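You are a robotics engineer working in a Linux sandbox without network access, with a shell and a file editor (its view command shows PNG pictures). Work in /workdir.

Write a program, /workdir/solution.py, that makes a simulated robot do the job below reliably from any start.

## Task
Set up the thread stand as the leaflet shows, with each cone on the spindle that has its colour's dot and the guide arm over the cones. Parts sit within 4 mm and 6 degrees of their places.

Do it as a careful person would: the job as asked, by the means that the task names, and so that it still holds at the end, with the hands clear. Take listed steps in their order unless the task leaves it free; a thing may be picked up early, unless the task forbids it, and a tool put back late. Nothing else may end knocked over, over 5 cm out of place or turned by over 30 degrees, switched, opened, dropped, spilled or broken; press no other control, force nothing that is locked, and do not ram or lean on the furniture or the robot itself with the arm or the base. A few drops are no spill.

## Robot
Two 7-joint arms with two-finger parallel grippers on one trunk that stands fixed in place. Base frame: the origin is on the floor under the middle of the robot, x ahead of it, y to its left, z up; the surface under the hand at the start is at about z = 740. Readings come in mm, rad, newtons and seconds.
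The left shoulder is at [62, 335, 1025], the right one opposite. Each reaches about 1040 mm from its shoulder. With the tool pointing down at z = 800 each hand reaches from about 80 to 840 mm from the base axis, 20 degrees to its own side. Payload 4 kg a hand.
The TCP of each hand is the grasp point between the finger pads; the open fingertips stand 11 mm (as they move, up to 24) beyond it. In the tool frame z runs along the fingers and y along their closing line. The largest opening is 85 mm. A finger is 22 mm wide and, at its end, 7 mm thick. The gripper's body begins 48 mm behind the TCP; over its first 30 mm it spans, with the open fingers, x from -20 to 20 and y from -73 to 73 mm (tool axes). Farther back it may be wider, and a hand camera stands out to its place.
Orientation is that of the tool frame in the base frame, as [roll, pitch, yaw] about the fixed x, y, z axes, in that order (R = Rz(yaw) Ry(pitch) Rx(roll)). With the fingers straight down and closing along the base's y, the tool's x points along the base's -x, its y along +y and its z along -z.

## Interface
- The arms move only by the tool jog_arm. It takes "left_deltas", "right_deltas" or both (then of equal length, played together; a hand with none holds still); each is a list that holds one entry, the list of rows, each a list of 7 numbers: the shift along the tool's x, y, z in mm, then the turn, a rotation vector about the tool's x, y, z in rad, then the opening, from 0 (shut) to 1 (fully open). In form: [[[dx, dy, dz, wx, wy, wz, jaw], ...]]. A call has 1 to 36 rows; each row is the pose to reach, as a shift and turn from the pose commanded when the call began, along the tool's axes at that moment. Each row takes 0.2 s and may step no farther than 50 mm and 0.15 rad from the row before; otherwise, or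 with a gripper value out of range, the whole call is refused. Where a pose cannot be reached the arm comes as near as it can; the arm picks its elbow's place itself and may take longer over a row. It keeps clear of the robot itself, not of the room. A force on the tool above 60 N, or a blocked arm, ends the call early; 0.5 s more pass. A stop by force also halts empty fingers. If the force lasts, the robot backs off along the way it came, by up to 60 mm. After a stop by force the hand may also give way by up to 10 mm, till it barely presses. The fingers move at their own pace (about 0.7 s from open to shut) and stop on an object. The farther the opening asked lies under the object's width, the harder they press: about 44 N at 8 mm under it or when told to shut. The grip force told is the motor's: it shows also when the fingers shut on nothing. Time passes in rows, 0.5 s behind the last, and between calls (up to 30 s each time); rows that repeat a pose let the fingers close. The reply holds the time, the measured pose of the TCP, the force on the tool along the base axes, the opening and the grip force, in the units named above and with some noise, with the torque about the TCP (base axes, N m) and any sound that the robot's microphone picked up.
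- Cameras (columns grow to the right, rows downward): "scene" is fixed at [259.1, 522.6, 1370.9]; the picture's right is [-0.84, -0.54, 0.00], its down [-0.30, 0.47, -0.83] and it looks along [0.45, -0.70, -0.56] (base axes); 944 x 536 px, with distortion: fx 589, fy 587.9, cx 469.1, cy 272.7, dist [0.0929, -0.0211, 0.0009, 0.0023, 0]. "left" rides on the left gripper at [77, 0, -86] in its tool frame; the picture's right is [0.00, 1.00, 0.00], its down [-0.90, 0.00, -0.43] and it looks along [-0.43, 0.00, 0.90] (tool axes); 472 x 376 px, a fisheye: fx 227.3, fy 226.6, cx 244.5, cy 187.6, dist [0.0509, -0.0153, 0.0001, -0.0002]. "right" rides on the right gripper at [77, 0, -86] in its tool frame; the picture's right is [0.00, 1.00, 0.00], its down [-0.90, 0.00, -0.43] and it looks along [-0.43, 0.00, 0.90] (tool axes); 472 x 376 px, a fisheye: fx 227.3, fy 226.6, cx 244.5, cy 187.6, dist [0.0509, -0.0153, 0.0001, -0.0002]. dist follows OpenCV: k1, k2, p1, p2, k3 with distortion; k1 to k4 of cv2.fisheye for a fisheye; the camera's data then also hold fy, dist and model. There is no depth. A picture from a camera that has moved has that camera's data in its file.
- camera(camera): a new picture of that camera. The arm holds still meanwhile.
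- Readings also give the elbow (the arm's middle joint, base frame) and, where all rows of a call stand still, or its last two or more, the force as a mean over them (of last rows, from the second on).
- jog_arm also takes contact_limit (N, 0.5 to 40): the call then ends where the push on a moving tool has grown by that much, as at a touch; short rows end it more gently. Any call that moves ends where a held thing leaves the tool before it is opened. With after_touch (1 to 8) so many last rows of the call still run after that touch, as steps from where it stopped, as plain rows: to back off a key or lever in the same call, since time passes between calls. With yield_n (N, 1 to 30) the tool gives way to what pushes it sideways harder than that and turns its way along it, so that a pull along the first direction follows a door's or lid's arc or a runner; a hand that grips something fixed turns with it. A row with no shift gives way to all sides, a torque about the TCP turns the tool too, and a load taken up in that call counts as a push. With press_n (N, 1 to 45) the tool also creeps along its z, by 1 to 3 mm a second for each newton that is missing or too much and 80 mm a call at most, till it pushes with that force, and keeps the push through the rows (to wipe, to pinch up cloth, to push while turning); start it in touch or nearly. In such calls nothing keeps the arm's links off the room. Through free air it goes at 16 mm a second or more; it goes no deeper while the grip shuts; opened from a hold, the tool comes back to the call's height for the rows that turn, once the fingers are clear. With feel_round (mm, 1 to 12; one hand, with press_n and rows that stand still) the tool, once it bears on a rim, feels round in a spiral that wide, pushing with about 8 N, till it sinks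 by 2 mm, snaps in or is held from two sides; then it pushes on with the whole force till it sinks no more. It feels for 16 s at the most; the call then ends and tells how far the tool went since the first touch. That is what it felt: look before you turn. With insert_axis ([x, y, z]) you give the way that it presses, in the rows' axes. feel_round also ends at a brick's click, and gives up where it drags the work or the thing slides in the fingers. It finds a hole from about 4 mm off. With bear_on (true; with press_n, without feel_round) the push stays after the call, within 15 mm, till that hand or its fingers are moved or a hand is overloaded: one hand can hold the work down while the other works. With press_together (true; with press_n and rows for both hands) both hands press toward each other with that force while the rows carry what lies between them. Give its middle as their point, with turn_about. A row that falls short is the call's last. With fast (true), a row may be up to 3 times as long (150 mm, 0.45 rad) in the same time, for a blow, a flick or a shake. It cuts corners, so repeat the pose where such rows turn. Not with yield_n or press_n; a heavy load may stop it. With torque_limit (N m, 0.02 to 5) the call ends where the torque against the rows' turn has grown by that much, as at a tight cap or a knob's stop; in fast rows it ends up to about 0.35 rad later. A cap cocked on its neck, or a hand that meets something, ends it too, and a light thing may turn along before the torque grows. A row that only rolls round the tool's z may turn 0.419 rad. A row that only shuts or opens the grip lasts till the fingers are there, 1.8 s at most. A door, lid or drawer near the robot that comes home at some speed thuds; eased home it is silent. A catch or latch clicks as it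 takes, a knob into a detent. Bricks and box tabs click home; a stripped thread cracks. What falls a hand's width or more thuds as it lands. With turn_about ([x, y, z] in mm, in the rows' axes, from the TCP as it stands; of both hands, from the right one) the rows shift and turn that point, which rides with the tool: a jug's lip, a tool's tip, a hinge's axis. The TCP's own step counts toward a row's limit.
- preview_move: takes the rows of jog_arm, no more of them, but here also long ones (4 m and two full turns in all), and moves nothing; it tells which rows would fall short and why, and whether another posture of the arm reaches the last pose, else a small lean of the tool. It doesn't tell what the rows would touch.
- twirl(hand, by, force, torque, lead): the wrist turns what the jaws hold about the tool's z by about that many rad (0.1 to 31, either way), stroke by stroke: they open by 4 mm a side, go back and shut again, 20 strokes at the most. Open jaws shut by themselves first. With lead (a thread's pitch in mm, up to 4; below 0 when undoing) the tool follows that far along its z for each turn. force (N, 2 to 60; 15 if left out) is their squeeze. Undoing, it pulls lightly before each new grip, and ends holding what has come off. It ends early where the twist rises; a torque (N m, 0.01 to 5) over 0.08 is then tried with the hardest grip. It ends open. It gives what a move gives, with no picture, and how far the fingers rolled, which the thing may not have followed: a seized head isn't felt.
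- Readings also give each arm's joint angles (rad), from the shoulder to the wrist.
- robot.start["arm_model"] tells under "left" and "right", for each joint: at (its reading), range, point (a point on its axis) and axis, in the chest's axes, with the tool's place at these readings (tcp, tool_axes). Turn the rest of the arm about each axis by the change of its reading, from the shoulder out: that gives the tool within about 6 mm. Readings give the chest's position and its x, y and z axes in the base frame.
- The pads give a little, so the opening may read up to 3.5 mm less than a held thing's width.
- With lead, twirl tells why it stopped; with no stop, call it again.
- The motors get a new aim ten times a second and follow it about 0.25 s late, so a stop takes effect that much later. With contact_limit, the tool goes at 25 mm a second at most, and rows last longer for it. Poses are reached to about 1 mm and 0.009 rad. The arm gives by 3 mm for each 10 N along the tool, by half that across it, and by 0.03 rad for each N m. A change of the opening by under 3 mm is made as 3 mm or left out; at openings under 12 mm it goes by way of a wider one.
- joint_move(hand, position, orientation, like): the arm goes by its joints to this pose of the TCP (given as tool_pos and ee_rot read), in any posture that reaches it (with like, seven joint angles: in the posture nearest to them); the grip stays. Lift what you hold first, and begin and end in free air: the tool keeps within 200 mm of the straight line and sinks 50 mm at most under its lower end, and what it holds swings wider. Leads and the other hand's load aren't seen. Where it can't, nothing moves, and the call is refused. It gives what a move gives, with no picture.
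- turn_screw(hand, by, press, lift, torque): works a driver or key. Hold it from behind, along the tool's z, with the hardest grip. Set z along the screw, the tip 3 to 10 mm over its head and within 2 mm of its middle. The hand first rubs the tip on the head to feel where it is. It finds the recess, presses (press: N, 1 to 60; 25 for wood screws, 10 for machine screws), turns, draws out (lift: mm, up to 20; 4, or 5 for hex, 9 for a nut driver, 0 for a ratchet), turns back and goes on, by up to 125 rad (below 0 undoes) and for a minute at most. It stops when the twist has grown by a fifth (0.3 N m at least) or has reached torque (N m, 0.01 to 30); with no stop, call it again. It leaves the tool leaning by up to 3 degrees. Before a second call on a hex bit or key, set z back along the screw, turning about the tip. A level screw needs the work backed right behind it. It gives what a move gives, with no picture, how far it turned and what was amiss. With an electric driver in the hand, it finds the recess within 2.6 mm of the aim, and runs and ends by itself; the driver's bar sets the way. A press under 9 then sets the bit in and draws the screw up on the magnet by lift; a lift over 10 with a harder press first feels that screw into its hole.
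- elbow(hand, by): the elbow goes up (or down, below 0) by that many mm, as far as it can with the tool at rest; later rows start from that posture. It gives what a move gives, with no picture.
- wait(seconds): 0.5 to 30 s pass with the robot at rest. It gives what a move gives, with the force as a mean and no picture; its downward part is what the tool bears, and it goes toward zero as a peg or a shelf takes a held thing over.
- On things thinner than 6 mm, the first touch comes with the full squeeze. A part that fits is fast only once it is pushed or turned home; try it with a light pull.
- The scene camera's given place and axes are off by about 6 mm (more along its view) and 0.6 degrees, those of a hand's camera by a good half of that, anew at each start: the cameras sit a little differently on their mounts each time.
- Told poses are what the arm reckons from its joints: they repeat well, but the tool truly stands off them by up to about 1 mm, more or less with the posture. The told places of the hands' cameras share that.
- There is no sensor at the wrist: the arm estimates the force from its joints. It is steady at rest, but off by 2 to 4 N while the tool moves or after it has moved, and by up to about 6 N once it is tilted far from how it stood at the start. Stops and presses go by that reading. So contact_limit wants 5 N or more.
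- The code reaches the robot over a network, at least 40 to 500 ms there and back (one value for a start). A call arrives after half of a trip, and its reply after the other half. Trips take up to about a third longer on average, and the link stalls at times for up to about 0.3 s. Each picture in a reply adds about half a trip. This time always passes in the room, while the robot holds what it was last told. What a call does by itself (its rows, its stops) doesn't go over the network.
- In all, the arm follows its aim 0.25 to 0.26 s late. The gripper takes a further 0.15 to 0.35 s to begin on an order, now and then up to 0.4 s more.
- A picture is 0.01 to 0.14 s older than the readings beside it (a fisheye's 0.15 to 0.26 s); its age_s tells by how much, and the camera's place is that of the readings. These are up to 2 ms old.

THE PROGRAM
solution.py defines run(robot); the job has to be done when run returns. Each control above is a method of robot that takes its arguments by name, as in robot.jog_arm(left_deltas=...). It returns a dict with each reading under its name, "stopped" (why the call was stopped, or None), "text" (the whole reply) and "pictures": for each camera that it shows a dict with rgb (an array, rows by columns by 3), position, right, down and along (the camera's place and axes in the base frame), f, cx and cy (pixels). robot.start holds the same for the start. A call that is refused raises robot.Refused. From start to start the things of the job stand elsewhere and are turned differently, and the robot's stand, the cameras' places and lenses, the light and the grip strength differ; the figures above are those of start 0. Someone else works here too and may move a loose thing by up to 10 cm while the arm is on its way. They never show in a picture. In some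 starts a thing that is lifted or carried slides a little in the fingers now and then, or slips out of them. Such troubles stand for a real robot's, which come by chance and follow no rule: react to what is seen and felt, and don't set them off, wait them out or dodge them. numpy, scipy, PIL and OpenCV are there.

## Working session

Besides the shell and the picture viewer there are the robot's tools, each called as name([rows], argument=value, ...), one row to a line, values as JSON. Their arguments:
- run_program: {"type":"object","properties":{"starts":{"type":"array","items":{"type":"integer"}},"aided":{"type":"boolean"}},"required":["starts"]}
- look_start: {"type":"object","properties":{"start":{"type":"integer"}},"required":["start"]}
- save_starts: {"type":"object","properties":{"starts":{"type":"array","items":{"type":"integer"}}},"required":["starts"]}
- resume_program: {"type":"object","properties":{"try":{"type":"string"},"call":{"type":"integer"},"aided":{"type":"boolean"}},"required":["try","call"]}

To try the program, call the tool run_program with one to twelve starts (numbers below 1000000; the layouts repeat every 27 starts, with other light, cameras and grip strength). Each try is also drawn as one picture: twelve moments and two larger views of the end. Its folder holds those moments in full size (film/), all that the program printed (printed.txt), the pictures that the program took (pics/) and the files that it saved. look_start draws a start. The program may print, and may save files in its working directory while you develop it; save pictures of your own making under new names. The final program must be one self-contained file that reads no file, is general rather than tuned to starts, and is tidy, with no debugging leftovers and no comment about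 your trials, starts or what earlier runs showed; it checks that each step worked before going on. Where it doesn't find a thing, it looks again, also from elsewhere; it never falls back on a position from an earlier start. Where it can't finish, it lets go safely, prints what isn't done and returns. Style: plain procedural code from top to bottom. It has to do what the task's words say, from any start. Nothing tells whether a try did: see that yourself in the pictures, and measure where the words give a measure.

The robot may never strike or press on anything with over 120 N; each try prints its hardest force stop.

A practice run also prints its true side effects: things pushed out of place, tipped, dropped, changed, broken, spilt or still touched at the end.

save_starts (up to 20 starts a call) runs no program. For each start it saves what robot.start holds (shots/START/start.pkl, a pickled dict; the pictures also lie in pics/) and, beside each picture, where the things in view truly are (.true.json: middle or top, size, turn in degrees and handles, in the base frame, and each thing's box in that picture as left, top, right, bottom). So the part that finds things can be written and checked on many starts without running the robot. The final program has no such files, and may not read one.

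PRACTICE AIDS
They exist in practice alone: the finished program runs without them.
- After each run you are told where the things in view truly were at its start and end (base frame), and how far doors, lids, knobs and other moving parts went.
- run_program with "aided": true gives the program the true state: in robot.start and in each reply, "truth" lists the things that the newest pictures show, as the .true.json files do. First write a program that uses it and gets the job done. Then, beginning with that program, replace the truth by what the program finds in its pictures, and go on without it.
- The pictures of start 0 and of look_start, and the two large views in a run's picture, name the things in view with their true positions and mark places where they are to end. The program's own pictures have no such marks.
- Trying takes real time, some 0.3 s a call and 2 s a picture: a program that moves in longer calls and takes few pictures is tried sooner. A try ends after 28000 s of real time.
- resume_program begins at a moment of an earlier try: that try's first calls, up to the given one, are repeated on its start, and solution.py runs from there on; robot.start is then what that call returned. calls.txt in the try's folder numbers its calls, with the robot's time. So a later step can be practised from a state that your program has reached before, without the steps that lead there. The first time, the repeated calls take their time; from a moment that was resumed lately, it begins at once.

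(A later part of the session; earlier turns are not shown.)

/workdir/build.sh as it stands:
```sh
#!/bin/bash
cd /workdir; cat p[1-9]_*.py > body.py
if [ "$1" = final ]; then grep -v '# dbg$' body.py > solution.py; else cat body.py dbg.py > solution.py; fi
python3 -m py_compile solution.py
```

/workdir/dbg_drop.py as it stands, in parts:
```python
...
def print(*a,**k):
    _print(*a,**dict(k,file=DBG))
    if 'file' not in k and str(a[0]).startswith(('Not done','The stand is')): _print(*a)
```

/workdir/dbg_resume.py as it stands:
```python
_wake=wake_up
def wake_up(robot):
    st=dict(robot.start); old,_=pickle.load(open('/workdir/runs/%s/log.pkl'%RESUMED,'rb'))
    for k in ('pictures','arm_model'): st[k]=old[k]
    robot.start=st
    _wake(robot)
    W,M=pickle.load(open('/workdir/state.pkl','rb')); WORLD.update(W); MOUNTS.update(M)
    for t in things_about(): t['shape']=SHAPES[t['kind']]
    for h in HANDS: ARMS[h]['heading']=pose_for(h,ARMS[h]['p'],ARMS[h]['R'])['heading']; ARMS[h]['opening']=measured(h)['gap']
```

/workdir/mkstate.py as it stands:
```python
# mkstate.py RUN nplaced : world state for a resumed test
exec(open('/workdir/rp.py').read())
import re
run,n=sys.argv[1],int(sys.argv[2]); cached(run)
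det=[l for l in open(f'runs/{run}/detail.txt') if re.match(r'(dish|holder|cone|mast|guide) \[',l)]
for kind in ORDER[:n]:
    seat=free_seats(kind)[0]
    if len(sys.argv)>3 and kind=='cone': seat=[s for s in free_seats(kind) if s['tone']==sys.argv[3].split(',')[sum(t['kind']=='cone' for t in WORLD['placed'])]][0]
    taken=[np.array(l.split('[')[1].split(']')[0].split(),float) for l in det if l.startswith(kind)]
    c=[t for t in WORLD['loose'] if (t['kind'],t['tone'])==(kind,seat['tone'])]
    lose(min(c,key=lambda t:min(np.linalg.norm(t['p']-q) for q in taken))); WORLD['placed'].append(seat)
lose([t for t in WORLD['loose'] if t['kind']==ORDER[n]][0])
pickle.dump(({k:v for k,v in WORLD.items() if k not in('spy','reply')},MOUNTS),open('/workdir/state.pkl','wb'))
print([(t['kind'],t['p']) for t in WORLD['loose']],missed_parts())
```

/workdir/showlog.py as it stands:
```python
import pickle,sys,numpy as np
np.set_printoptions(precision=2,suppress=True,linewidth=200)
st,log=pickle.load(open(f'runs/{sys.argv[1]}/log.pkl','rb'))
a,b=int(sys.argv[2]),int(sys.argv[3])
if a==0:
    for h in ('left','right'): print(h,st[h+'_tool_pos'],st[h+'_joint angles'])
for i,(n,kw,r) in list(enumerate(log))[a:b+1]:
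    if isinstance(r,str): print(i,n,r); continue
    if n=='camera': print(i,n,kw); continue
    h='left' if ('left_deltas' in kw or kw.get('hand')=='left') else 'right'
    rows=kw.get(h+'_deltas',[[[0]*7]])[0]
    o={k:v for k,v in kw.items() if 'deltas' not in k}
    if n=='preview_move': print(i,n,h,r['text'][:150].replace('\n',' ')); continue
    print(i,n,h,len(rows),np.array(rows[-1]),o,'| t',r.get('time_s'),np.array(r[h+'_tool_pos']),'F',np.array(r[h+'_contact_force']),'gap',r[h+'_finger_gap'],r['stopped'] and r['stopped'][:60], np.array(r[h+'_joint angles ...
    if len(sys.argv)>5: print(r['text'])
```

```bash
cd /workdir && cat p4_survey.py p5_plan.py
```

```text
# ---------------------------------------------------------------- looking over the table


def photograph_from(robot, hand, options):
    """Takes a picture from the cheapest of some (cost, pose) that the hand gets to. None if it can't."""
    previews = 0
    for cost, pose in sorted(options, key=lambda option: option[0])[:40]:
        if cost > 7 or previews > 4 or room_at(pose, 85.0, None, obstacles_for(hand)) < 20:
            continue
        path = route(hand, ARMS[hand], pose, 85.0, None, obstacles_for(hand))
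        previews += 1
        if path and feasible(robot, hand, path):
            follow(robot, hand, path, 85.0)
            return photograph(robot, hand)
    return None


def look_from(robot, hand, point, heading, height, leans=(10, 20, 0, 30)):
    """Takes a picture of a point from above, with the camera toward a heading. None if it can't."""
    options = []
    inward = -spin("z", bearing(hand, point))[:, 0]
    for (rank, lean), back in itertools.product(enumerate(leans), (0, 40, 80, 120, 170)):
        R = tool_axes(heading, lean)
        eye, along = R @ CAMERA_AT, R @ [-0.5, 0.0, 0.87]
        p = point + along * (TABLE + height + eye[2] - point[2]) / along[2] - eye + back * inward
        options.append((strain(hand, p, R) + 0.2 * rank + back / 60, pose_for(hand, p, R)))
    return photograph_from(robot, hand, options)


def look_across(robot, hand, points, blockers, known):
    """Takes a slanting picture of some points, across the headings along which they were seen already."""
    options, centre = [], points.mean(0)
    for heading, dip, distance in itertools.product(range(0, 360, 15), (32, 42, 55), (230, 290, 370)):
        eye = centre - distance * spin("z", heading) @ spin("y", dip)[:, 0]
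        poses = []
        for lean, askew in itertools.product((85 - dip, 100 - dip), (-25, 0, 25)):
            R = tool_axes(heading + askew, lean)
            poses.append((strain(hand, eye - R @ CAMERA_AT, R) + abs(askew) / 100, pose_for(hand, eye - R @ CAMERA_AT, R)))
        cost, pose = min(poses, key=lambda option: option[0])
        apart = arm_gap(hand, pose)
        if cost < 5 and apart > 160:
            cost += max(220 - apart, 0) / 40
            cost += 8 * np.any([hidden_by(blocker, eye, points, 4.0) for blocker in blockers], 0).mean()
            cost += sum(2 * np.cos(np.radians(heading - other)) ** 2 for other in known)
            options.append((cost + (distance - 230) / 150 + (dip - 32) / 30, pose))
    return photograph_from(robot, hand, options)


def sweep_table(robot):
    """Pictures of the whole work area from both hands, which end parked."""
    views = []
    for hand in HANDS:
        for x, y, heading, lean in ((520, 340, -90, 0), (650, 380, 0, 18), (450, 450, 0, 0)):
            pose = pose_for(hand, [x, y * SIDE[hand], 1030.0], tool_axes(heading * SIDE[hand], lean))
            travel(robot, hand, pose, 85.0)
            views.append(photograph(robot, hand))
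        park(robot, hand)
    for hand in HANDS:
        for x, y, heading, lean in ((640, 90, 0, 18), (400, 70, 0, 0)):
            pose = pose_for(hand, [x, y * SIDE[hand], 1030.0], tool_axes(heading * SIDE[hand], lean))
            travel(robot, hand, pose, 85.0)
            views.append(photograph(robot, hand))
        park(robot, hand)
    return views


def calibrate(robot, views):
    """Finds the stand, and from all sides of it learns how the hand cameras sit on their mounts."""
    for view in views:
        view["slack"] = MOUNT_SLACK
    found = find("stand", "plain", views)
    if not found:
        raise Trouble("the stand is not to be seen")
    stand, close = found[0], []
    for hand in HANDS:
        centre = to_world(stand, [0, 0, PLATE_TOP])
        for turn, leans in ((70, (15, 5, 25)), (0, (25, 15, 35)), (-70, (15, 25, 5)), (-140, (0, -10, 10, -20))):
            close.append(look_from(robot, hand, centre, bearing(hand, centre) + turn * SIDE[hand], 190, leans))
        park(robot, hand)
    for view in views:
        del view["slack"]
    views += [view for view in close if view]
    refine([stand], views, reaches=(12, 8, 5, 3), calibrate=True)
    WORLD["stand"] = stand


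def missed_parts():
    """The kind, tone and number of the parts whose place is not known."""
    counts = [(kind, tone, n - sum((t["kind"], t["tone"]) == (kind, tone) for t in all_parts())) for kind, tone, n in KIT]
    return [entry for entry in counts if entry[2] > 0]


def find_parts(views, near=None):
    """Adds to the loose parts those that are still missed and that the views show."""
    for kind, tone, count in missed_parts():
        WORLD["loose"] += find(kind, tone, views, things_about(), count, near, 260.0)


def lose(thing):
    """Forgets where a thing is, and notes where to begin the search for it."""
    WORLD["lost_at"] = thing["p"]
    for group in ("loose", "placed"):
        WORLD[group] = [t for t in WORLD[group] if t is not thing]


def drop_vanished(view, blockers):
    for thing in [t for t in WORLD["loose"] if vanished(t, view, blockers)]:
        print(f"A {thing['kind']} is no longer where it was.")
        lose(thing)


def masked_views(views):
    """The views with the known things and the other hand blotted out."""
    masked = []
    for view in views:
        cover = np.zeros(view["free"].shape, np.uint8)
        for thing in things_about() + view["others"]:
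            for body in thing["shape"]["bodies"]:
                points = to_world(thing, body)
                if ((points - view["p"]) @ view["R"][:, 2]).min() > 0:
                    cv2.fillConvexPoly(cover, cv2.convexHull(project(view, points).round().astype(np.int32)), 1)
        masked.append(dict(view, free=view["free"] * (1 - cv2.dilate(cover, np.ones((9, 9), np.uint8)))))
    return masked


def map_table(views):
    """Notes where the table is bare, and how high the other things on it may stand."""
    _, seen, wood = top_map(masked_views(views), "wood", 0.0)
    covered = seen & (wood < 0.5) & (np.cumsum(wood > 0.5, 0) > 8)
    covered = cv2.morphologyEx(covered.astype(np.uint8), cv2.MORPH_OPEN, np.ones((5, 5), np.uint8))
    solid = cv2.morphologyEx(covered, cv2.MORPH_CLOSE, np.ones((21, 21), np.uint8))
    broad = cv2.morphologyEx(solid, cv2.MORPH_OPEN, np.ones((15, 45), np.uint8))
    leaning = np.zeros(broad.shape, np.float32)
    for i in range(1, len(leaning)):
        goes_on = (broad[i] > 0) | ((leaning[i - 1] > 0) & ((solid[i] > 0) | ~seen[i]))
        leaning[i] = goes_on * np.minimum(leaning[i - 1] + 1.9 * CELL, 300.0)
    _, labels = cv2.connectedComponents((leaning > 0).astype(np.uint8))
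    leaning *= np.isin(labels, labels[MAP_X > 950])
    WORLD["heights"] = cv2.dilate(np.maximum(np.float32(60.0) * covered, leaning), np.ones((5, 5), np.uint8))
    WORLD["bare"] = (np.cumsum(wood > 0.5, 0) > 8) & (WORLD["heights"] == 0)


def survey(robot):
    """Calibrates the cameras and finds the stand, its parts and what else stands on the table."""
    views = [make_view(robot.start["pictures"][h], h, measured(h), [measured(other_hand(h))]) for h in HANDS]
    views += sweep_table(robot)
    calibrate(robot, views)
    find_parts(views)
    refine(things_about(), views, calibrate=True)
    map_table(views)
    tones = dot_tones(WORLD["stand"], views, WORLD["loose"])
    order = max(itertools.permutations(range(3)), key=lambda order: tones[range(3), order].sum())
    WORLD["dots"] = [COLOURS[k] for k in order]


def views_of(robot, point, turns, height=200.0):
    """Pictures of a place from several sides, taken by the nearer hand."""
    hand = min(HANDS, key=lambda h: np.linalg.norm(ARMS[h]["shoulder"] - point))
    make_room(robot, hand)
    views = [look_from(robot, hand, point, bearing(hand, point) + turn * SIDE[hand], height) for turn in turns]
    return [view for view in views if view]


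# ---------------------------------------------------------------- finding a part that has fallen

ASKEW = np.array([10.0, 10.0, 8.0, 15.0, 15.0, 15.0])
TIPS = [turned(angle * spin("z", heading)[:, 0]) for angle in (12, 35, 65) for heading in range(0, 360, 45)]
TIPS += [np.eye(3), spin("z", 180)]
LEAST_SCORE = {"dish": 0.52, "holder": 0.68, "cone": 0.52, "mast": 0.68, "guide": 0.52}


def sinking(thing):
    """How deep a thing would be in the table or in a known thing."""
    skin, core = skin_of(thing), core_of(thing)
    depths = [max(-distance_to(other, skin), 4.0 - distance_to(other, core)) for other in things_about()]
    return max(TABLE - lowest_of(thing), *depths)


def is_possible(thing):
    """Whether a part can be there: near the robot, and neither in a known thing nor part of the clutter."""
    return np.hypot(*middle_of(thing)[:2]) < 1050 and (height_under(core_of(thing)) > 0).mean() < 0.7 and sinking(thing) < 8.0


def rough_guesses(kind, tone, views):
    """Poses to begin with: at patches of colour that no known thing explains, and all over the plate."""
    masked, guesses = masked_views(views), []
    plate = to_world(WORLD["stand"], box(range(-120, 121, 16), range(-56, 57, 16), (PLATE_TOP,)))
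    for tilt, height, middle, yaws in RESTS[kind]:
        guesses += likely_places(kind, tone, masked, (tilt, height + 8.0, middle + 8.0, yaws), 20)
        for spot, yaw in itertools.product(plate if kind in ("dish", "holder") else [], yaws[:9:2]):
            guess = make_thing(kind, spot, spin("z", yaw) @ tilt, tone)
            guesses.append(dict(guess, p=spot + np.r_[(spot - middle_of(guess))[:2], height]))
    return [guess for guess in guesses if is_possible(guess)]


def nearest_views(views, thing, count):
    """The nearest views that show a thing, from places well apart."""
    chosen, middle = [], middle_of(thing)
    for view in sorted(views, key=lambda view: np.linalg.norm(view["p"] - middle)):
        if len(chosen) < count and all(np.linalg.norm(view["p"] - other["p"]) > 70 for other in chosen):
            if in_sight(view, middle + lathe([(20, 10)], sides=6), things_about()).sum() > 3:
                chosen.append(view)
    return chosen


def fit_askew(guess, views, turn):
    """A copy of a thing, turned about its middle, fitted in all its freedoms and given a score."""
    middle = middle_of(guess)
    thing = dict(guess, p=middle + turn @ (guess["p"] - middle), R=turn @ guess["R"], score=0.0)
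    if len(views) > 1:
        thing.update(slack=ASKEW, pivot={"p": middle, "R": np.eye(3)})
        refine([thing], views, things_about(), (9, 6, 4, 2.5, 1.5))
        del thing["slack"], thing["pivot"]
        if is_possible(thing) and has_its_looks(thing, views, things_about()):
            thing["score"] = thing["fit"] * thing["shown"] / (thing["shown"] + 15) - max(sinking(thing) - 3.0, 0.0) / 20
    return thing


def find_askew(kind, tone, views):
    """The best match for a part that leans on something or lies on the stand; None if there is no fair one."""
    fits = [fit_askew(guess, nearest_views(views, guess, 3), np.eye(3)) for guess in rough_guesses(kind, tone, views)]
    found = []
    while fits and len(found) < 4:
        thing = max(fits, key=lambda t: t["score"])
        fits = [t for t in fits if np.linalg.norm(middle_of(t) - middle_of(thing)) > 25]
        for _ in range(2):
            close = nearest_views(views, thing, 4)
            thing = max((fit_askew(thing, close, turn) for turn in TIPS), key=lambda t: t["score"])
        found.append(thing)
    print("   askew", kind, [(middle_of(t).round(), round(angle_between(t["R"][:, 2], UP)), round(float(t["score"]), 2)) for t in found], file=DBG)  # dbg
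    return max((t for t in found if t["score"] > LEAST_SCORE[kind] - 0.08), key=lambda t: t["score"], default=None)


def find_fallen(robot, views):
    """Seeks the missed parts in any pose, and makes sure of each from close by."""
    for kind, tone, _ in missed_parts():
        thing = find_askew(kind, tone, views)
        if thing:
            views += views_of(robot, middle_of(thing), (70, 0, -70), 180.0)
            close = nearest_views(views, thing, 5)
            thing = max((fit_askew(thing, close, turn) for turn in TIPS), key=lambda t: t["score"])
            print("   fallen", kind, middle_of(thing), angle_between(thing["R"][:, 2], UP), thing["score"], sinking(thing), file=DBG)  # dbg
            if thing["score"] > LEAST_SCORE[kind]:
                WORLD["loose"].append(dict(thing, p=thing["p"] + np.clip(sinking(thing) + 0.5, 0.0, 4.0) * UP))


def check_loose(views):
    """Forgets the loose parts that some views do not show in their places: a falling part may have hit them."""
    for view in views:
        drop_vanished(view, things_about())
    for thing in list(WORLD["loose"]):
        close = nearest_views(views, thing, 3)
        if len(close) > 1:
            [seen] = best_fit([dict(thing, slack=SEEN_ON_TABLE)], close, [t for t in things_about() if t is not thing])
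            if seen["fit"] < 0.4 or np.linalg.norm(seen["p"] - thing["p"]) > 3.5:
                print("   shifted", thing["kind"], thing["p"], seen["p"] - thing["p"], seen["fit"], file=DBG)  # dbg
                lose(thing)


def search(robot):
    """Seeks the missed parts: first round the place where one was lost, then on the whole table."""
    near, views = WORLD["lost_at"], []
    if near is not None:
        near = np.r_[near[:2], TABLE]
        views = views_of(robot, near, (60, 0, -60))
        if views:
            find_parts(views, near)
    if missed_parts():
        views += sweep_table(robot) + views_of(robot, WORLD["stand"]["p"], (70, -70))
        see_stand(views)
        check_loose(views)
        find_parts(views)
        find_fallen(robot, views)
        find_parts(views)
    WORLD["lost_at"] = None
    print("   found", [(t["kind"], *t["p"].round().tolist(), float(t["R"][2, 2].round(1)), round(t["score"], 2)) for t in WORLD["loose"][-1:]], missed_parts(), len(WORLD["spy"].log))  # dbg


# ---------------------------------------------------------------- choosing grasps

ROUND = ("dish", "holder", "cone")
PAD_HALF = 11.0
CAP_DEPTH = 23.0

# Two more ways for a dish to rest, in the form of RESTS.
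ON_EDGE = (spin("y", 90), 29.0, 29.0, range(0, 360, 30))
FACE_DOWN = (spin("y", 180), DISH_HEIGHT, 7.0, [0])

# For each kind: the height of its origin when it is seated, and how far above that it comes free.
SEATS = {
    "dish": (PLATE_TOP, 70.0),
    "holder": (PLATE_TOP + 4.0, 66.0),
    "cone": (PLATE_TOP + 4.0, 66.0),
    "mast": (PLATE_TOP + MAST_HALF, 30.0),
    "guide": (PLATE_TOP + 2 * MAST_HALF - CAP_DEPTH, CAP_DEPTH),
}

# For each kind: its width where it is taken, and how far along its axis that place is.
GRIPS = {"dish": (58.0, 1.5), "holder": (31.0, 20.0), "cone": (43.0, 68.0), "mast": (12.0, 55.0), "guide": (22.0, 11.5)}
TAPER = {"holder": 0.22, "cone": 0.18}

# For each kind: where the fingers may press on it to draw it along, and how far above that its surface is.
DRAG_SPOTS = {
    "dish": ([(0, 0, 2)], 0.0),
    "holder": ([(0, 0, 21)], 15.0),
    "cone": ([(0, 0, 50)], 23.0),
    "mast": ([(0, 0, 0), (0, 0, -35), (0, 0, 35)], 6.0),
    "guide": ([(0, BAR_Y, 10), (-40, BAR_Y, 10), (40, BAR_Y, 10)], 0.0),
}

# The turns that leave each kind as good as it was.
SYMMETRIES = {kind: [spin("z", yaw) for yaw in range(0, 360, 15)] for kind in ROUND}
SYMMETRIES["mast"] = [spin("z", yaw) @ spin("x", flip) for yaw in range(0, 360, 90) for flip in (0, 180)]
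SYMMETRIES["guide"] = [np.eye(3)]


def seat_of(kind, slot):
    """Where a part belongs on the stand."""
    stand = WORLD["stand"]
    place = [SPINDLE_X[slot], SPINDLE_Y] if kind in ROUND else [0.0, SOCKET_Y]
    seat = make_thing(kind, to_world(stand, place + [SEATS[kind][0]]), stand["R"])
    masts = [t for t in WORLD["placed"] if t["kind"] == "mast"]
    if kind == "guide" and masts:
        seat["R"] = nearest_turn(masts[0], seat)
        seat["p"] = masts[0]["p"] + seat["R"][:, 2] * (MAST_HALF - CAP_DEPTH)
    return dict(seat, slot=slot, tone=WORLD["dots"][slot] if kind == "cone" else "plain")


def nearest_turn(goal, thing):
    """Of the ways to stand like the goal, the one that is nearest to how a thing stands."""
    if goal["kind"] in ROUND:
        return turn_onto(thing["R"][:, 2], goal["R"][:, 2]) @ thing["R"]
    return max((goal["R"] @ turn for turn in SYMMETRIES[goal["kind"]]), key=lambda R: np.trace(R.T @ thing["R"]))


def lies(thing):
    return thing["kind"] != "dish" and abs(thing["R"][2, 2]) < 0.7


def upside_down(thing):
    return thing["kind"] == "dish" and thing["R"][2, 2] < -0.3


def level_axes(thing):
    """The base axes, turned toward the guide's bar or the axis of a thing that leans or lies."""
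    line = thing["R"][:, 0] if thing["kind"] == "guide" else thing["R"][:, 2] if abs(thing["R"][2, 2]) < 0.99 else [1.0, 0.0]
    return spin("z", np.degrees(np.arctan2(line[1], line[0])))


def way_to_take(thing, spot, width, turn, lean, inset, drop, cost):
    """A grasp at a spot of a thing, told in its level axes. Turn and lean count as if it rested flat.

    The lowest corner of the fingertips lies by inset behind the spot and by drop below it.
    """
    level, side = level_axes(thing), 1.0 if lean >= 0 else -1.0
    frame = turn_onto(level[:, 0] if lies(thing) else UP, thing["R"][:, 2] * (-1 if upside_down(thing) else 1)) @ level
    R = frame @ tool_axes(turn, lean)
    corner = thing["R"] @ spot - frame @ spin("z", turn) @ [side * inset, 0.0, drop]
    return {"p": (corner - R @ [-side * PAD_HALF, 0.0, finger_tip(width)]) @ level, "R": level.T @ R, "width": width, "cost": cost, "lean": lean, "spot": spot}


def ways_to_take(thing, anyhow=False):
    """The ways to take a resting thing; with anyhow, also those that only serve to lay it elsewhere."""
    kind, ways = thing["kind"], []
    width, along = GRIPS[kind]
    if kind == "guide":
        spots = [([0.0, 0.0, along], width, range(0, 360, 90), 0.0)]
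        if anyhow:
            spots += [([0.0, -32.0, 1.5], 12.0, (90, 270), 1.0)]
            spots += [([x, BAR_Y, 1.5], 16.0, (0, 180), 1.0 + abs(x) / 60) for x in (-70.0, -35.0, 35.0, 70.0)]
        for (spot, width, turns, cost), lean in itertools.product(spots, (-40, -30, -20, -10, 0, 10, 20, 27, 34, 41, 48)):
            ways += [way_to_take(thing, spot, width, turn, lean, PAD_HALF - 0.2 * abs(lean), 0.0, cost + ((lean - 8) / 35) ** 2) for turn in turns]
    elif lies(thing):
        places = {"mast": (along, 82.0), "holder": (along + 4.0,), "cone": (along - 8.0,)}[kind]
        if anyhow:
            places += {"mast": (68.0, 40.0, 20.0, 0.0, -30.0), "holder": (14.0, 33.0), "cone": (35.0, 85.0)}[kind]
        for place, turn, lean in itertools.product(places, (0, 180), (0, 15, 25, 35, 45, 55)):
            spot = [0.0, 0.0, -place if kind == "mast" and turn == 0 else place]
            drop = min(to_world(thing, spot)[2] - lowest_of(thing) - 1.5, 4.5 if kind == "mast" else 12.0)
            cost = (lean / 45) ** 2 + abs(place) / 100 if anyhow else ((lean - 42) / 20) ** 2 + abs(place - places[0]) / 25
            ways.append(way_to_take(thing, spot, width - TAPER.get(kind, 0.0) * (place - along), turn, lean, 0.0, drop, cost))
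        if anyhow and kind == "holder":
            for turn, lean in itertools.product((90, 270), (0, 15, 25, 35)):
                ways.append(way_to_take(thing, [0.0, 0.0, 21.0], 42.0, turn, lean, PAD_HALF - 0.2 * lean, 8.0, 1.0 + (lean / 45) ** 2))
    else:
        along = DISH_HEIGHT - along if upside_down(thing) else along
        for turn, lean in itertools.product(range(0, 360, 15), (0, 10, 18, 26, 33, 40) + (-15, -30, -45) * anyhow):
            inset = PAD_HALF - (0.2 if kind == "dish" else 0.1) * abs(lean)
            drop = 0.0 if kind == "dish" else inset * np.tan(np.radians(abs(lean)))
            ways.append(way_to_take(thing, [0.0, 0.0, along], width, turn, lean, inset, drop, (lean / 35) ** 2))
    return [way for way in ways if way["R"][2, 2] < -0.5 and abs(way["R"][2, 1]) < 0.25]


def grasp_pose(hand, thing, way):
    """The tool pose that takes a resting thing in a given way."""
    level = level_axes(thing)
    return pose_for(hand, thing["p"] + level @ way["p"], level @ way["R"])


def rough_plans(thing, goal, anyhow=False):
    """The ways to take a thing and bring it to a goal, the easiest for the arm first."""
    kind, plans = thing["kind"], []
    rise = UP * (SEATS[kind][1] + (45.0 if kind == "mast" else 25.0))
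    for hand in HANDS:
        strains = {}
        for index, way in enumerate(ways_to_take(thing, anyhow)):
            take = grasp_pose(hand, thing, way)
            cost = way["cost"] + max(strain(hand, take["p"] + shift, take["R"]) for shift in (0.0, 60.0 * UP))
            load = hold_of(take, thing)
            for turn in SYMMETRIES[kind] if cost < 9 else []:
                leave = tool_for(hand, load, goal["p"], goal["R"] @ turn)
                if leave["R"][2, 2] > -0.25 or abs(leave["R"][2, 1]) > 0.3:
                    continue
                key = (hand, way["width"], *np.round(leave["R"][:, [0, 2]].ravel(), 2), *np.round(leave["p"] / 4))
                if key not in strains:
                    strains[key] = max(strain(hand, leave["p"] + shift, leave["R"]) for shift in (0.0, rise))
                    strains[key] += 1.5 * sum((k, h) == (kind, hand) and np.trace(R.T @ leave["R"]) > 2.85 for k, h, R in WORLD["failed"])
                total = cost + strains[key] + abs(leave["heading"] - take["heading"]) / 300
                if total < 12:
                    plans.append({"cost": total, "hand": hand, "way": way, "take": take, "leave": leave, "load": load, "keys": ((hand, index), key)})
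    return sorted(plans, key=lambda plan: plan["cost"])


def tightness(pose, width, part, obstacles, rises):
    """The cost of coming down round a part among obstacles, and the opening to do it with."""
    options = [(np.inf, 0.0)]
    for slack, extra in ((16.0, 0.0), (9.0, 1.0)):
        bodies = [dict(shifted(pose, UP * rise), shape=hand_shape(width + slack)) for rise in rises]
        if lowest_of(bodies[0]) < TABLE + 1.0 or gap_to(bodies[0], [part], 3.0) < 1.0:
            continue
        room = min(clearance(body, obstacles, 14.0) for body in bodies)
        if room >= 2.5:
            options.append((extra + ((14.0 - room) / 6) ** 2, width + slack))
        if room > 9:
            break
    return min(options)


def blind_spot(pose, goal):
    """Whether the cones hide the socket from a hand that brings the mast to it."""
    if goal["kind"] != "mast" or "slot" not in goal:
        return False
    eye, mouth = to_world(pose, CAMERA_AT) + 35.0 * UP, to_world(WORLD["stand"], [[0.0, SOCKET_Y, SOCKET_TOP]])
    return any(hidden_by(part, eye, mouth, 0.0)[0] for part in WORLD["placed"])


def make_plans(thing, goal, count=6, anyhow=False):
    """The best few ways to take a thing and bring it to a goal without touching anything else."""
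    obstacles = [t for t in things_about() if t is not thing and t is not thing.get("was")]
    known, plans = {}, []
    for plan in rough_plans(thing, goal, anyhow):
        if len(plans) >= count and plan["cost"] > plans[count - 1]["cost"]:
            break
        (start, end), width = plan["keys"], plan["way"]["width"]
        if start not in known:
            known[start] = tightness(plan["take"], width, thing, obstacles, (0.0, 30.0))
        if known[start][0] < np.inf and end not in known:
            known[end] = tightness(plan["leave"], width, carried(plan["leave"], plan["load"]), obstacles, (0.0, 30.0, 60.0))
        if known[start][0] < np.inf and known[end][0] < np.inf:
            cost = plan["cost"] + known[start][0] + known[end][0] + 2.0 * blind_spot(plan["leave"], goal)
            plans.append(dict(plan, cost=cost, opening=known[start][1], release=known[end][1], thing=thing, goal=goal))
            plans.sort(key=lambda plan: plan["cost"])
    return plans[:count]


def free_spots(thing, count=4):
    """The roomiest places on the table within easy reach, not counting one thing."""
    free = WORLD["bare"].astype(np.uint8)
    for other in [t for t in things_about() if t is not thing]:
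        for body in other["shape"]["bodies"]:
            cells = (to_world(other, body)[:, 1::-1] - [MAP_Y[0], MAP_X[0]]) / CELL
            cv2.fillConvexPoly(free, cv2.convexHull(cells.round().astype(np.int32)), 0)
    room = np.minimum(cv2.distanceTransform(free, cv2.DIST_L2, 5) * CELL, thing["shape"]["radius"] + 60.0)
    merit = room - 0.15 * np.hypot(MAP_X[:, None] - 520.0, 0.4 * MAP_Y[None])
    spots = []
    for _ in range(count):
        i, j = np.unravel_index(merit.argmax(), merit.shape)
        spots.append(np.array([MAP_X[i], MAP_Y[j]]))
        merit[np.hypot(MAP_X[:, None] - MAP_X[i], MAP_Y[None] - MAP_Y[j]) < 130] = -np.inf
    return spots


def relay_plans(thing, goal):
    """Ways to lay a thing down elsewhere, so that it can be taken from there to a goal."""
    kind, options = thing["kind"], []
    obstacles = [t for t in things_about() if t is not thing]
    middle = to_local(thing, middle_of(thing))
    rests = [ON_EDGE, FACE_DOWN] if upside_down(thing) else RESTS[kind]
    for spot, (tilt, height, _, yaws) in itertools.product(free_spots(thing), rests):
        for yaw in range(0, 360, 30) if len(yaws) > 1 else yaws:
            R = spin("z", yaw) @ tilt
            between = dict(thing, p=np.r_[spot - (R @ middle)[:2], TABLE + height], R=R, was=thing)
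            if clearance(between, obstacles) > 20:
                legs = [rough_plans(between, goal), rough_plans(thing, between, True)]
                if all(legs):
                    options.append((legs[0][0]["cost"] + legs[1][0]["cost"], between))
    plans = []
    for _, between in sorted(options, key=lambda option: option[0])[:6]:
        for onward in make_plans(between, goal, 1):
            plans += [dict(plan, cost=plan["cost"] + onward["cost"] + 4.0) for plan in make_plans(thing, between, 2, True)]
    return plans


def righting_plans(thing):
    """Ways to lay a fallen part down elsewhere, so that it can be turned upright from there."""
    upright = make_thing(thing["kind"], np.r_[free_spots(thing)[0], TABLE], np.eye(3))
    if upside_down(thing):
        return relay_plans(thing, dict(upright, p=upright["p"] + ON_EDGE[1] * UP, R=spin("z", 90) @ ON_EDGE[0]))
    return relay_plans(thing, upright) if thing["kind"] in ROUND and thing["R"][2, 2] < 0.7 else []


def drag_plans(thing):
    """Ways to draw a part clear of its neighbours, with the shut fingers on top of it."""
    kind, obstacles, plans = thing["kind"], [t for t in things_about() if t is not thing], []
    rolls = kind in ("holder", "cone")
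    if rolls and not lies(thing):
        return []
    headings = (-25, 0, 25, 155, 180, 205) if rolls else range(0, 360, 15)
    shifts = [level_axes(thing) @ spin("z", heading) @ [55.0, 0.0, 0.0] for heading in headings]
    shift = max(shifts, key=lambda s: sum(clearance(dict(thing, p=thing["p"] + k * s), obstacles, 90.0) for k in (0.3, 0.6, 1.0)))
    spots, thickness = DRAG_SPOTS[kind]
    for hand, (rank, spot), turn, lean in itertools.product(HANDS, enumerate(spots), range(0, 360, 30), (-35, -20, -10, 0, 10, 20, 35)):
        way = way_to_take(thing, spot, 0.0, turn, lean, 0.0 if lean else PAD_HALF, -thickness, rank)
        pose = grasp_pose(hand, thing, way)
        cost = way["cost"] + angle_between(pose["R"][:, 2], -UP) / 15 + max(strain(hand, pose["p"] + s, pose["R"]) for s in (0.0, shift))
        if cost < 8:
            bodies = [dict(shifted(pose, s + 3.0 * UP), shape=hand_shape(0.0)) for s in (0.0, shift / 2, shift, 30.0 * UP)]
            room = min(clearance(body, obstacles, 14.0) for body in bodies)
            if room > 2.5:
                cost += ((14.0 - room) / 6) ** 2
                plans.append({"cost": cost, "hand": hand, "way": way, "take": pose, "thing": thing, "opening": 0.0, "shift": shift})
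    return plans
```

```bash
cd /workdir && python3 showlog.py 015_start67 146 160 | cut -c1-220; python3 mkstate.py 015_start67 2; ./build.sh; (echo; echo "RESUMED='015_start67'"; cat dbg_resume.py) >> solution.py; python3 -m py_compile solution.py
```

```text
146 camera {'camera': 'right'}
147 preview_move right every row is in reach
148 jog_arm right 8 [ 89.18 -47.44 -82.21   0.03   0.01  -0.08   0.91] {} | t 361.5 [ 480.4 -169.7  881.3] F [-1.6  0.2 -0.5] gap 78.4 None 
149 jog_arm right 3 [0.   0.   0.   0.   0.   0.   0.52] {} | t 363.6 [ 480.2 -169.3  881.6] F [-1.3  0.3 -0.3] gap 44.3 None 
150 jog_arm right 11 [  38.47   -0.12 -113.67    0.      0.      0.      0.52] {} | t 366.9 [ 478.8 -168.4 1001.6] F [ 0.7  0.4 -0.1] gap 44.3 None 
151 preview_move right every row is in reach
152 jog_arm right 10 [ 27.82 -12.98  74.46   0.07  -0.15  -0.26   1.  ] {} | t 370.3 [ 519.  -202.5  940.3] F [ 0.3  0.4 -0.1] gap 85.2 None 
153 camera {'camera': 'right'}
154 preview_move right every row is in reach
155 jog_arm right 15 [-23.1  -40.64  -4.07   0.18  -0.    -1.03   1.  ] {} | t 375.8 [ 526.5 -156.1  940.1] F [ 0.  -0.4  0. ] gap 85.2 None 
156 camera {'camera': 'right'}
157 preview_move right every row is in reach
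158 jog_arm right 15 [-23.1  -40.64  -4.07   0.18  -0.    -1.03   1.  ] {} | t 381.2 [ 490.3 -126.2  940.1] F [0.7 0.4 0.6] gap 85.2 None 
159 camera {'camera': 'right'}
160 preview_move right every row is in reach
[('cone', array([ 406.56, -234.5 ,  740.52])), ('cone', array([ 448.06, -324.  ,  740.22])), ('cone', array([ 612.08, -354.13,  740.4 ])), ('guide', array([ 833.03, -362.63,  738.96])), ('mast', array([492.79, -34.26, 745.92])), ('holder', array([614.82, 138.13, 740.34])), ('holder', array([ 714.8 , -105.89,  740.14])), ('holder', array([562.57,  60.63, 740.27]))] [('dish', 'plain', 1)]
```

resume_program(try="015_start67", call=151)

```text
start 67: the program ran to its end; ended at 1076 s after 308 calls; force stops 0; side effects: none; picture: runs/016_start67/film.png
truly, at the start (base frame, mm): stand base middle [603.0, -127.0, 784.0], turned -94.0 degrees; cone dish middle [411.0, -144.0, 745.0], turned -158.0 degrees; cone holder middle [714.0, -106.0, 761.0], turned -76.0 degrees; cone dish middle [414.0, 9.0, 745.0], turned -89.0 degrees; cone holder middle [614.0, 137.0, 761.0], turned 150.0 degrees; cone dish middle [713.0, 157.0, 745.0], turned 167.0 degrees; cone holder middle [562.0, 59.0, 761.0], turned 56.0 degrees; overlock cone middle [612.0, -354.0, 795.0], turned 175.0 degrees; overlock cone middle [448.0, -324.0, 795.0], turned 0.0 degrees; overlock cone middle [406.0, -235.0, 795.0], turned 161.0 degrees; square mast middle [493.0, -35.0, 746.0], turned 145.0 degrees; guide arm middle [825.0, -334.0, 753.0], turned -166.0 degrees; roll spindle middle [530.0, 350.0, 767.0], turned 90.0 degrees; roll spindle middle [610.0, 350.0, 767.0], turned 90.0 degrees
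truly, at the end (base frame, mm): stand base middle [603.0, -127.0, 784.0], turned -94.0 degrees; cone dish middle [583.0, -211.0, 763.0], turned 156.0 degrees; cone dish middle [589.0, -126.0, 763.0], turned -78.0 degrees; cone dish middle [594.0, -41.0, 763.0], turned 162.0 degrees; overlock cone middle [595.0, -40.0, 817.0], turned 178.0 degrees; overlock cone middle [590.0, -125.0, 817.0], turned 0.0 degrees; overlock cone middle [583.0, -211.0, 817.0], turned 164.0 degrees; square mast middle [649.0, -130.0, 858.0], turned -94.0 degrees; guide arm middle [617.0, -128.0, 948.0], turned -94.0 degrees; roll spindle middle [530.0, 350.0, 767.0], turned 90.0 degrees; guide bar middle [487.0, 550.0, 746.0], turned -90.0 degrees; roll spindle middle [610.0, 350.0, 767.0], turned 90.0 degrees; dispenser base middle [587.0, 550.0, 771.0], turned -90.0 degrees; spindle block middle [610.0, 350.0, 749.0], turned -90.0 degrees; roll spindle middle [690.0, 350.0, 767.0], turned 90.0 degrees; loading block middle [610.0, 755.0, 749.0], turned -90.0 degrees
   found [('dish', 439.0, -144.0, 740.0, 1.0, 0.89)] [] 9
Setback: a dish lies the other way up
   at 14 placed 2
A dish is no longer where it was.
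Setback: something has been moved
   at 34 placed 2
   found [('dish', 387.0, -21.0, 740.0, 1.0, 0.91)] [] 44
Setback: stopped in row 5 (right hand): the held thing left the tool; the commanded pose is now the measured one
   at 177 placed 8
   found [('cone', 410.0, -244.0, 740.0, 1.0, 0.83)] [] 187
Setback: stopped in row 5 (right hand): the held thing left the tool; the commanded pose is now the measured one
   at 199 placed 8
   found [('cone', 409.0, -234.0, 740.0, 1.0, 0.83)] [] 209
The stand is set up.
```

```bash
cd /workdir && head -40 runs/016_start67/detail.txt | cut -c1-200; python3 showlog.py 016_start67 8 64 | grep -v preview | cut -c1-190
```

```text
dish [ 439.32 -144.37  740.03] right 3.3 -45 -52 18 [0.0, 0.0, 1.5] True 10
   locate dish [ 0.22 -0.44  0.63] 0.69 206 13
dish [ 439.54 -144.81  751.03] right 10.7 45 -60 -30 [0.0, 0.0, 9.5] False 18
   locate dish [ 0.9  -0.42  0.8 ] 0.98 138 20
   locate dish [0.08 0.01 0.77] 0.91 138 22
   gap 57.7 24.0 [-0.3  -0.47  0.74] [-0.7, -1.1, 1.1]
   hold [-0.55  0.93 -0.33] [-0.06 -0.2   0.05] 0.98 102 57.7 26
dish [386.63 -20.92 740.04] right 2.9 -45 -43 18 [0.0, 0.0, 1.5] True 45
   locate dish [-0.09 -0.46  0.8 ] 0.89 206 48
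   locate dish [ 0.18 -0.23  0.98] 0.95 206 50
   gap 56.7 23.7 [0.41 0.68 0.6 ] [0.9, -0.8, 0.5]
   hold [ 0.21  0.33 -0.73] [ 0.   -0.17 -0.  ] 0.91 159 56.7 54
   hold [ 0.01 -0.19 -0.13] [ 0.02  0.04 -0.  ] 0.98 159 56.7 57
   stand [-0.69 -0.46  0.7 ] -0.05 0.95 207
   lined 1.1 [-0.32  0.22 -0.36] [-0.11  0.24 -0.04]
   lowered 1.36 [-0.3, 0.4, -0.4]
   stand [ 0.14 -0.3   0.09] -0.01 0.82 252
   seen dish [ 85.09 -13.98  18.33] [-0.03  0.   -0.  ] 0.97 139 63
holder [562.57  60.63 740.27] right 0.2 30 29 0 [0.0, 0.0, 20.0] True 65
   locate holder [ 0.55 -1.24  0.78] 0.9 122 67
   locate holder [ 0.35 -0.05  1.03] 0.89 122 69
   gap 30.7 23.8 [0.23 0.07 0.44] [-0.3, -0.6, 0.6]
   hold [-0.11  0.47  0.59] [ 0.31  1.59 -0.01] 0.99 86 30.7 73
   hold [-0.02 -0.31 -0.36] [-0.01  0.16  0.  ] 1.0 84 30.7 76
   stand [ 0.47  0.27 -0.59] 0.04 0.9 337
   lined 0.57 [0.05 0.64 0.38] [0.06 0.18 0.  ]
   lowered 0.82 [0.4, -0.2, 1.2]
   stand [ 0.04 -0.21  0.09] 0.01 0.91 360
holder [614.82 138.13 740.34] left 0.3 -30 -28 0 [0.0, 0.0, 20.0] True 88
   locate holder [ 0.27 -0.85  0.64] 0.52 122 90
   locate holder [-0.02 -0.51  0.94] 0.58 122 92
   gap 29.4 24.3 [0.13 0.54 0.77] [-1.3, 0.3, 1.6]
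   hold [0.37 0.19 0.54] [ 0.1   2.24 -0.01] 0.96 85 29.4 96
   hold [ 0.   -0.48 -0.64] [ 0.04 -0.05  0.  ] 0.96 83 29.4 99
   stand [0.2  0.58 0.32] 0.01 0.9 350
   lined 0.36 [ 0.46  0.64 -0.5 ] [-0.02 -0.09 -0.  ]
   lowered 0.2 [-0.4, 0.9, 1.8]
   stand [-0.27 -0.12  0.26] -0.01 0.89 372
holder [ 714.8  -105.89  740.14] right 0.4 15 12 10 [0.0, 0.0, 20.0] True 111
   locate holder [-0.27 -0.9   0.53] 0.71 123 113
8 camera {'camera': 'right'}
11 jog_arm right 24 [-39.43  23.35  -6.95  -0.49   0.08   2.02   0.87] {} | t 392.4 [ 434.7 -137.7  940.4] F [-0.3 -0.5 -0.7] gap 74.4 None 
12 jog_arm right 12 [-38.82   2.8  141.66  -0.07   0.01   0.23   0.87] {} | t 395.8 [ 436.9 -141.9  793. ] F [-0.7 -1.  -1.5] gap 74.4 None 
13 camera {'camera': 'right'}
14 jog_arm right 11 [  37.08    0.   -114.13    0.      0.      0.      0.87] {} | t 400.0 [ 437.2 -141.8  913.1] F [ 0.7 -1.7 -0.3] gap 74.4 None 
16 jog_arm right 19 [251.55 208.56 -41.08   0.12  -0.3   -0.78   1.  ] {} | t 423.2 [ 450.  -450.3 1029.7] F [0.  1.  0.3] gap 85.2 None 
19 jog_arm right 25 [  -6.87 -308.78  236.34   -0.21   -0.5    -0.77    0.87] {} | t 430.5 [ 443.2 -141.3  792.9] F [-0.9 -1.2  0. ] gap 74.4 None 
20 camera {'camera': 'right'}
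21 jog_arm right 9 [13.3   0.93 22.35  0.    0.    0.    0.87] {'contact_limit': 7.0} | t 434.1 [ 444.6 -141.1  767.2] F [-0.5 -0.9  0.6] gap 74.4 None 
22 camera {'camera': 'right'}
23 jog_arm right 3 [ 1.14  0.02  3.43  0.    0.   -0.    0.87] {'contact_limit': 7.0} | t 436.6 [ 443.7 -142.2  764. ] F [-1.1 -1.   0.4] gap 74.4 None 
24 jog_arm right 3 [0.   0.   0.   0.   0.   0.   0.52] {} | t 438.7 [ 443.8 -142.1  764.4] F [-0.7 -1.1  1.1] gap 57.7 None 
25 jog_arm right 6 [ -6.     0.   -10.39   0.     0.     0.     0.52] {} | t 441.0 [ 443.7 -142.3  776.2] F [ 0.4 -1.5  0.5] gap 57.7 None 
26 camera {'camera': 'right'}
28 jog_arm right 32 [  16.88 -105.11  -35.62   -0.56    0.92    1.75    0.52] {} | t 449.9 [393.1 -44.4 798.3] F [-1.6 -2.1 -0.9] gap 57.7 None 
29 jog_arm right 4 [-2.52 -0.56 -3.98 -0.07  0.05  0.04  0.52] {} | t 451.8 [389.9 -40.3 798.1] F [-2.6 -2.8 -0.2] gap 57.7 None 
30 jog_arm right 13 [-22.13  -5.02  12.68   0.     0.     0.     0.52] {'contact_limit': 6.0} | t 455.4 [390.4 -40.6 773.6] F [-2.5 -2.1  4.8] gap 57.7 None 
31 jog_arm right 3 [0.   0.   0.   0.   0.   0.   0.87] {} | t 457.4 [390.5 -40.3 772.4] F [-2.  -2.2  1.3] gap 74.4 None 
32 jog_arm right 8 [ 64.53  14.64 -36.97   0.     0.     0.     0.87] {} | t 460.1 [390.6 -40.4 847.7] F [-2.2 -2.5 -0.3] gap 74.4 None 
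33 camera {'camera': 'right'}
34 jog_arm right 11 [102.16  23.18 -58.53   0.     0.     0.     0.87] {} | t 464.1 [390.2 -40.6 968.3] F [-1.7 -1.8  0.8] gap 74.4 None 
36 jog_arm right 19 [  5.09 -33.41  53.72   0.56  -0.77  -0.47   1.  ] {} | t 469.4 [439.5 -69.  939.7] F [ 0.9  0.8 -0.1] gap 85.2 None 
37 camera {'camera': 'right'}
39 jog_arm right 15 [-23.1  -40.64  -4.07   0.18  -0.    -1.03   1.  ] {} | t 474.8 [432.  -22.8 939.8] F [ 0.   0.2 -0.9] gap 85.2 None 
40 camera {'camera': 'right'}
42 jog_arm right 15 [-23.1  -40.64  -4.07   0.18   0.    -1.03   1.  ] {} | t 480.0 [387.8  -5.9 939.8] F [ 0.9 -0.8  0.2] gap 85.2 None 
43 camera {'camera': 'right'}
46 jog_arm right 23 [-9.46 -3.91 -1.67 -0.47  0.07  1.99  0.87] {} | t 489.9 [385.8 -15.6 940.6] F [ 0.5  0.8 -0.1] gap 74.4 None 
47 jog_arm right 15 [-41.42   2.45 140.83  -0.14   0.03   0.46   0.87] {} | t 493.9 [385.1 -18.7 793.1] F [ 0.5  0.  -0.2] gap 74.4 None 
48 camera {'camera': 'right'}
49 jog_arm right 9 [-7.78  0.39 24.81  0.    0.    0.    0.87] {'contact_limit': 7.0} | t 497.5 [385.1 -19.3 767.1] F [ 1.1 -0.7  0.4] gap 74.4 None 
50 camera {'camera': 'right'}
51 jog_arm right 3 [-1.3   0.49  3.68 -0.    0.   -0.    0.87] {'contact_limit': 7.0} | t 499.8 [385.1 -19.1 763.4] F [ 0.9 -0.8  0.2] gap 74.4 None 
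52 jog_arm right 3 [0.   0.   0.   0.   0.   0.   0.52] {} | t 502.0 [385.1 -18.9 763.8] F [ 0.9 -0.8  0.5] gap 56.7 None 
53 jog_arm right 6 [  3.71   0.   -11.41   0.     0.     0.     0.52] {} | t 504.2 [384.8 -19.2 775.1] F [ 0.6 -0.5 -0.7] gap 56.7 None 
54 camera {'camera': 'right'}
56 jog_arm right 19 [285.63  -6.41   4.05   0.01   0.    -0.04   0.52] {} | t 510.4 [ 581.5 -207.8  859.4] F [-0.7 -0.6  0.5] gap 56.7 None 
57 camera {'camera': 'right'}
58 jog_arm right 4 [-0.34  1.15  1.01  0.    0.    0.    0.52] {} | t 513.0 [ 581.1 -208.9  858.7] F [-0.4 -0.9  0.4] gap 56.7 None 
59 jog_arm right 3 [-0.55  0.12  0.2   0.    0.    0.    0.52] {} | t 514.6 [ 581.  -208.9  858.7] F [-0.4 -0.9  0.4] gap 56.7 None 
60 jog_arm right 25 [-23.49   0.04  71.61   0.     0.     0.     0.52] {'contact_limit': 7.0} | t 520.8 [ 580.9 -208.8  782.7] F [-0.3  0.4 -0.4] gap 56.7 None 
61 jog_arm right 3 [0.   0.   0.   0.   0.   0.   0.87] {} | t 522.8 [ 580.9 -208.7  782.9] F [-0.3  0.4 -0.2] gap 74.1 None 
62 jog_arm right 5 [  9.61  -0.   -29.33   0.     0.     0.     0.87] {} | t 524.7 [ 580.5 -208.6  813.8] F [ 0.   1.4 -0.1] gap 74.1 None 
63 camera {'camera': 'right'}
```

View /workdir/runs/016_start67/film.png

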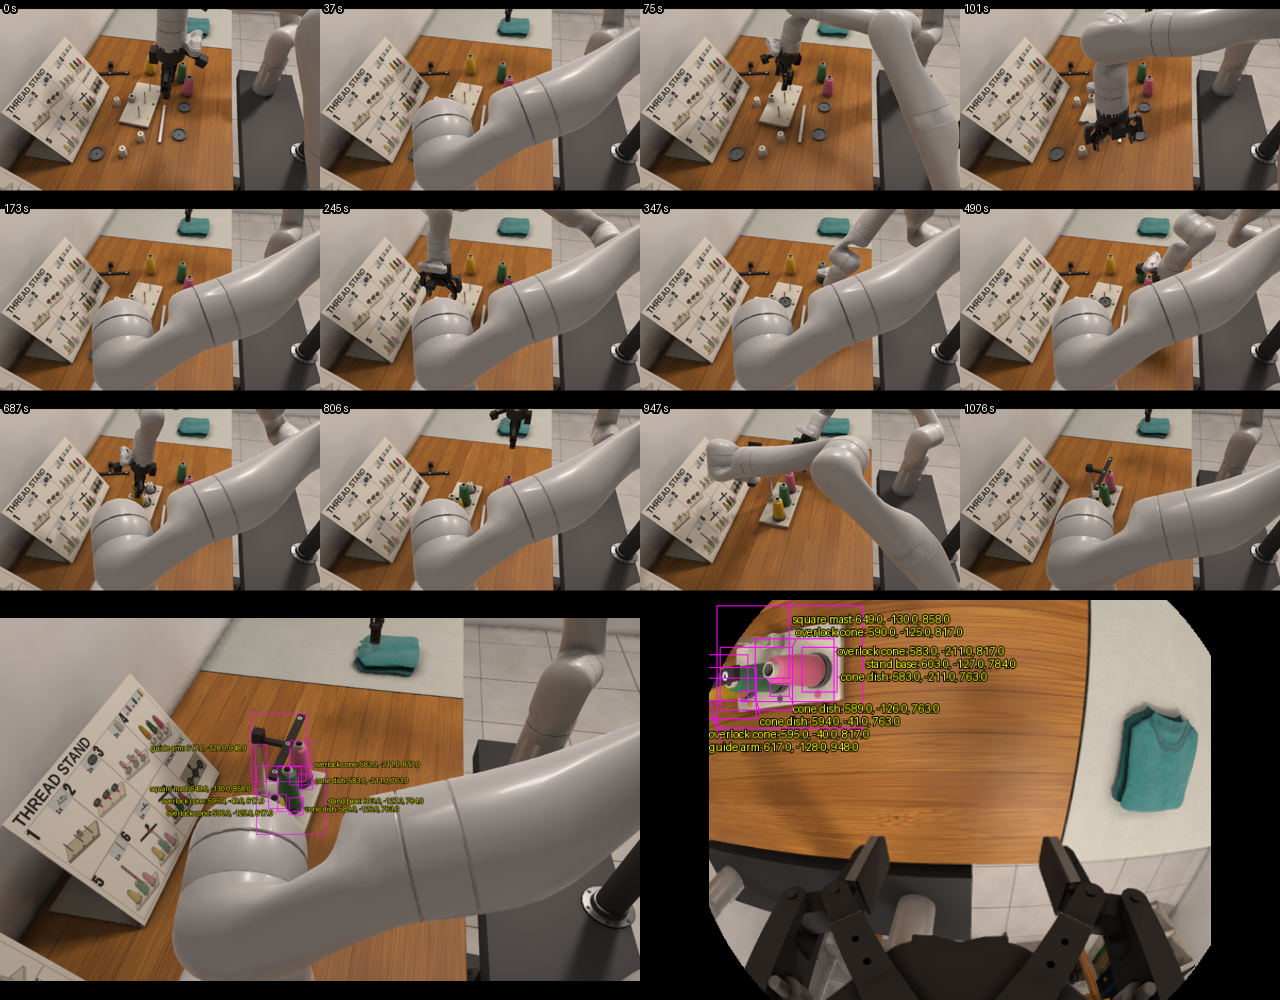

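```bash
cd /workdir && mkdir -p old/r016 && cp p[1-9]_*.py old/r016/ && ./build.sh final && python3 - <<'E'
import ast,re,collections
src=open('solution.py').read(); tree=ast.parse(src)
names=[n.name for n in tree.body if isinstance(n,(ast.FunctionDef,ast.ClassDef))]
for n in tree.body:
    if isinstance(n,ast.Assign):
        for t in n.targets:
            names+= [x.id for x in ast.walk(t) if isinstance(x,ast.Name)]
for n in set(names):
    if len(re.findall(r'\b'+n+r'\b',src))<2: print('unused',n)
for f in ast.walk(tree):
    if isinstance(f,ast.FunctionDef):
        st=collections.Counter(); ld=collections.Counter()
        for x in ast.walk(f):
            if isinstance(x,ast.Name): (st if isinstance(x.ctx,ast.Store) else ld)[x.id]+=1
        for a in f.args.args: st[a.arg]+=1
        for k in st:
            if k not in ld and k!='_': print('unused local',f.name,k)
        for k in st:
            if k in names and k!='_': print('shadows',f.name,k)
L=src.split('\n')
print(len(L), [sum(len(l)>w for l in L) for w in (100,110,120,130,140)])
for i,l in enumerate(L):
    if len(l)>130: print(i+1,len(l),l.strip()[:60])
E
```

```text
unused run
shadows project square
shadows refine calibrate
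shadows settle_at attempt
shadows rough_plans take
2098 [190, 101, 42, 16, 4]
629 132 if all(distance_to(other, skin) > -2 and np.linalg.norm(othe
700 134 WORLD.update(reply=robot.start, loose=[], placed=[], unsure=
756 131 span = max(np.linalg.norm(b["p"] - a["p"]) / step, (abs(yaw)
788 137 goal = {"p": to_world(arm, point) + way - R @ point, "R": R,
805 137 slope = np.arctan2(way[2], level) - np.arccos(np.clip((lengt
1383 159 return {"p": (corner - R @ [-side * PAD_HALF, 0.0, finger_ti
1396 147 ways += [way_to_take(thing, spot, width, turn, lean, PAD_HAL
1408 135 ways.append(way_to_take(thing, [0.0, 0.0, 21.0], 42.0, turn,
1441 138 strains[key] += 1.5 * sum((k, h) == (kind, hand) and np.trac
1444 149 plans.append({"cost": total, "hand": hand, "way": way, "take
1546 136 for hand, (rank, spot), turn, lean in itertools.product(HAND
1549 137 cost = way["cost"] + angle_between(pose["R"][:, 2], -UP) / 1
1555 132 plans.append({"cost": cost, "hand": hand, "way": way, "take"
1718 132 left = put_down(robot, hand, tool_for(hand, load, goal["p"],
1731 147 follow(robot, hand, [shifted(ARMS[hand], 0.0)] * 3 + sweep(A
1948 140 travel(robot, hand, tool_for(hand, load, seat["p"] + (entry 
```

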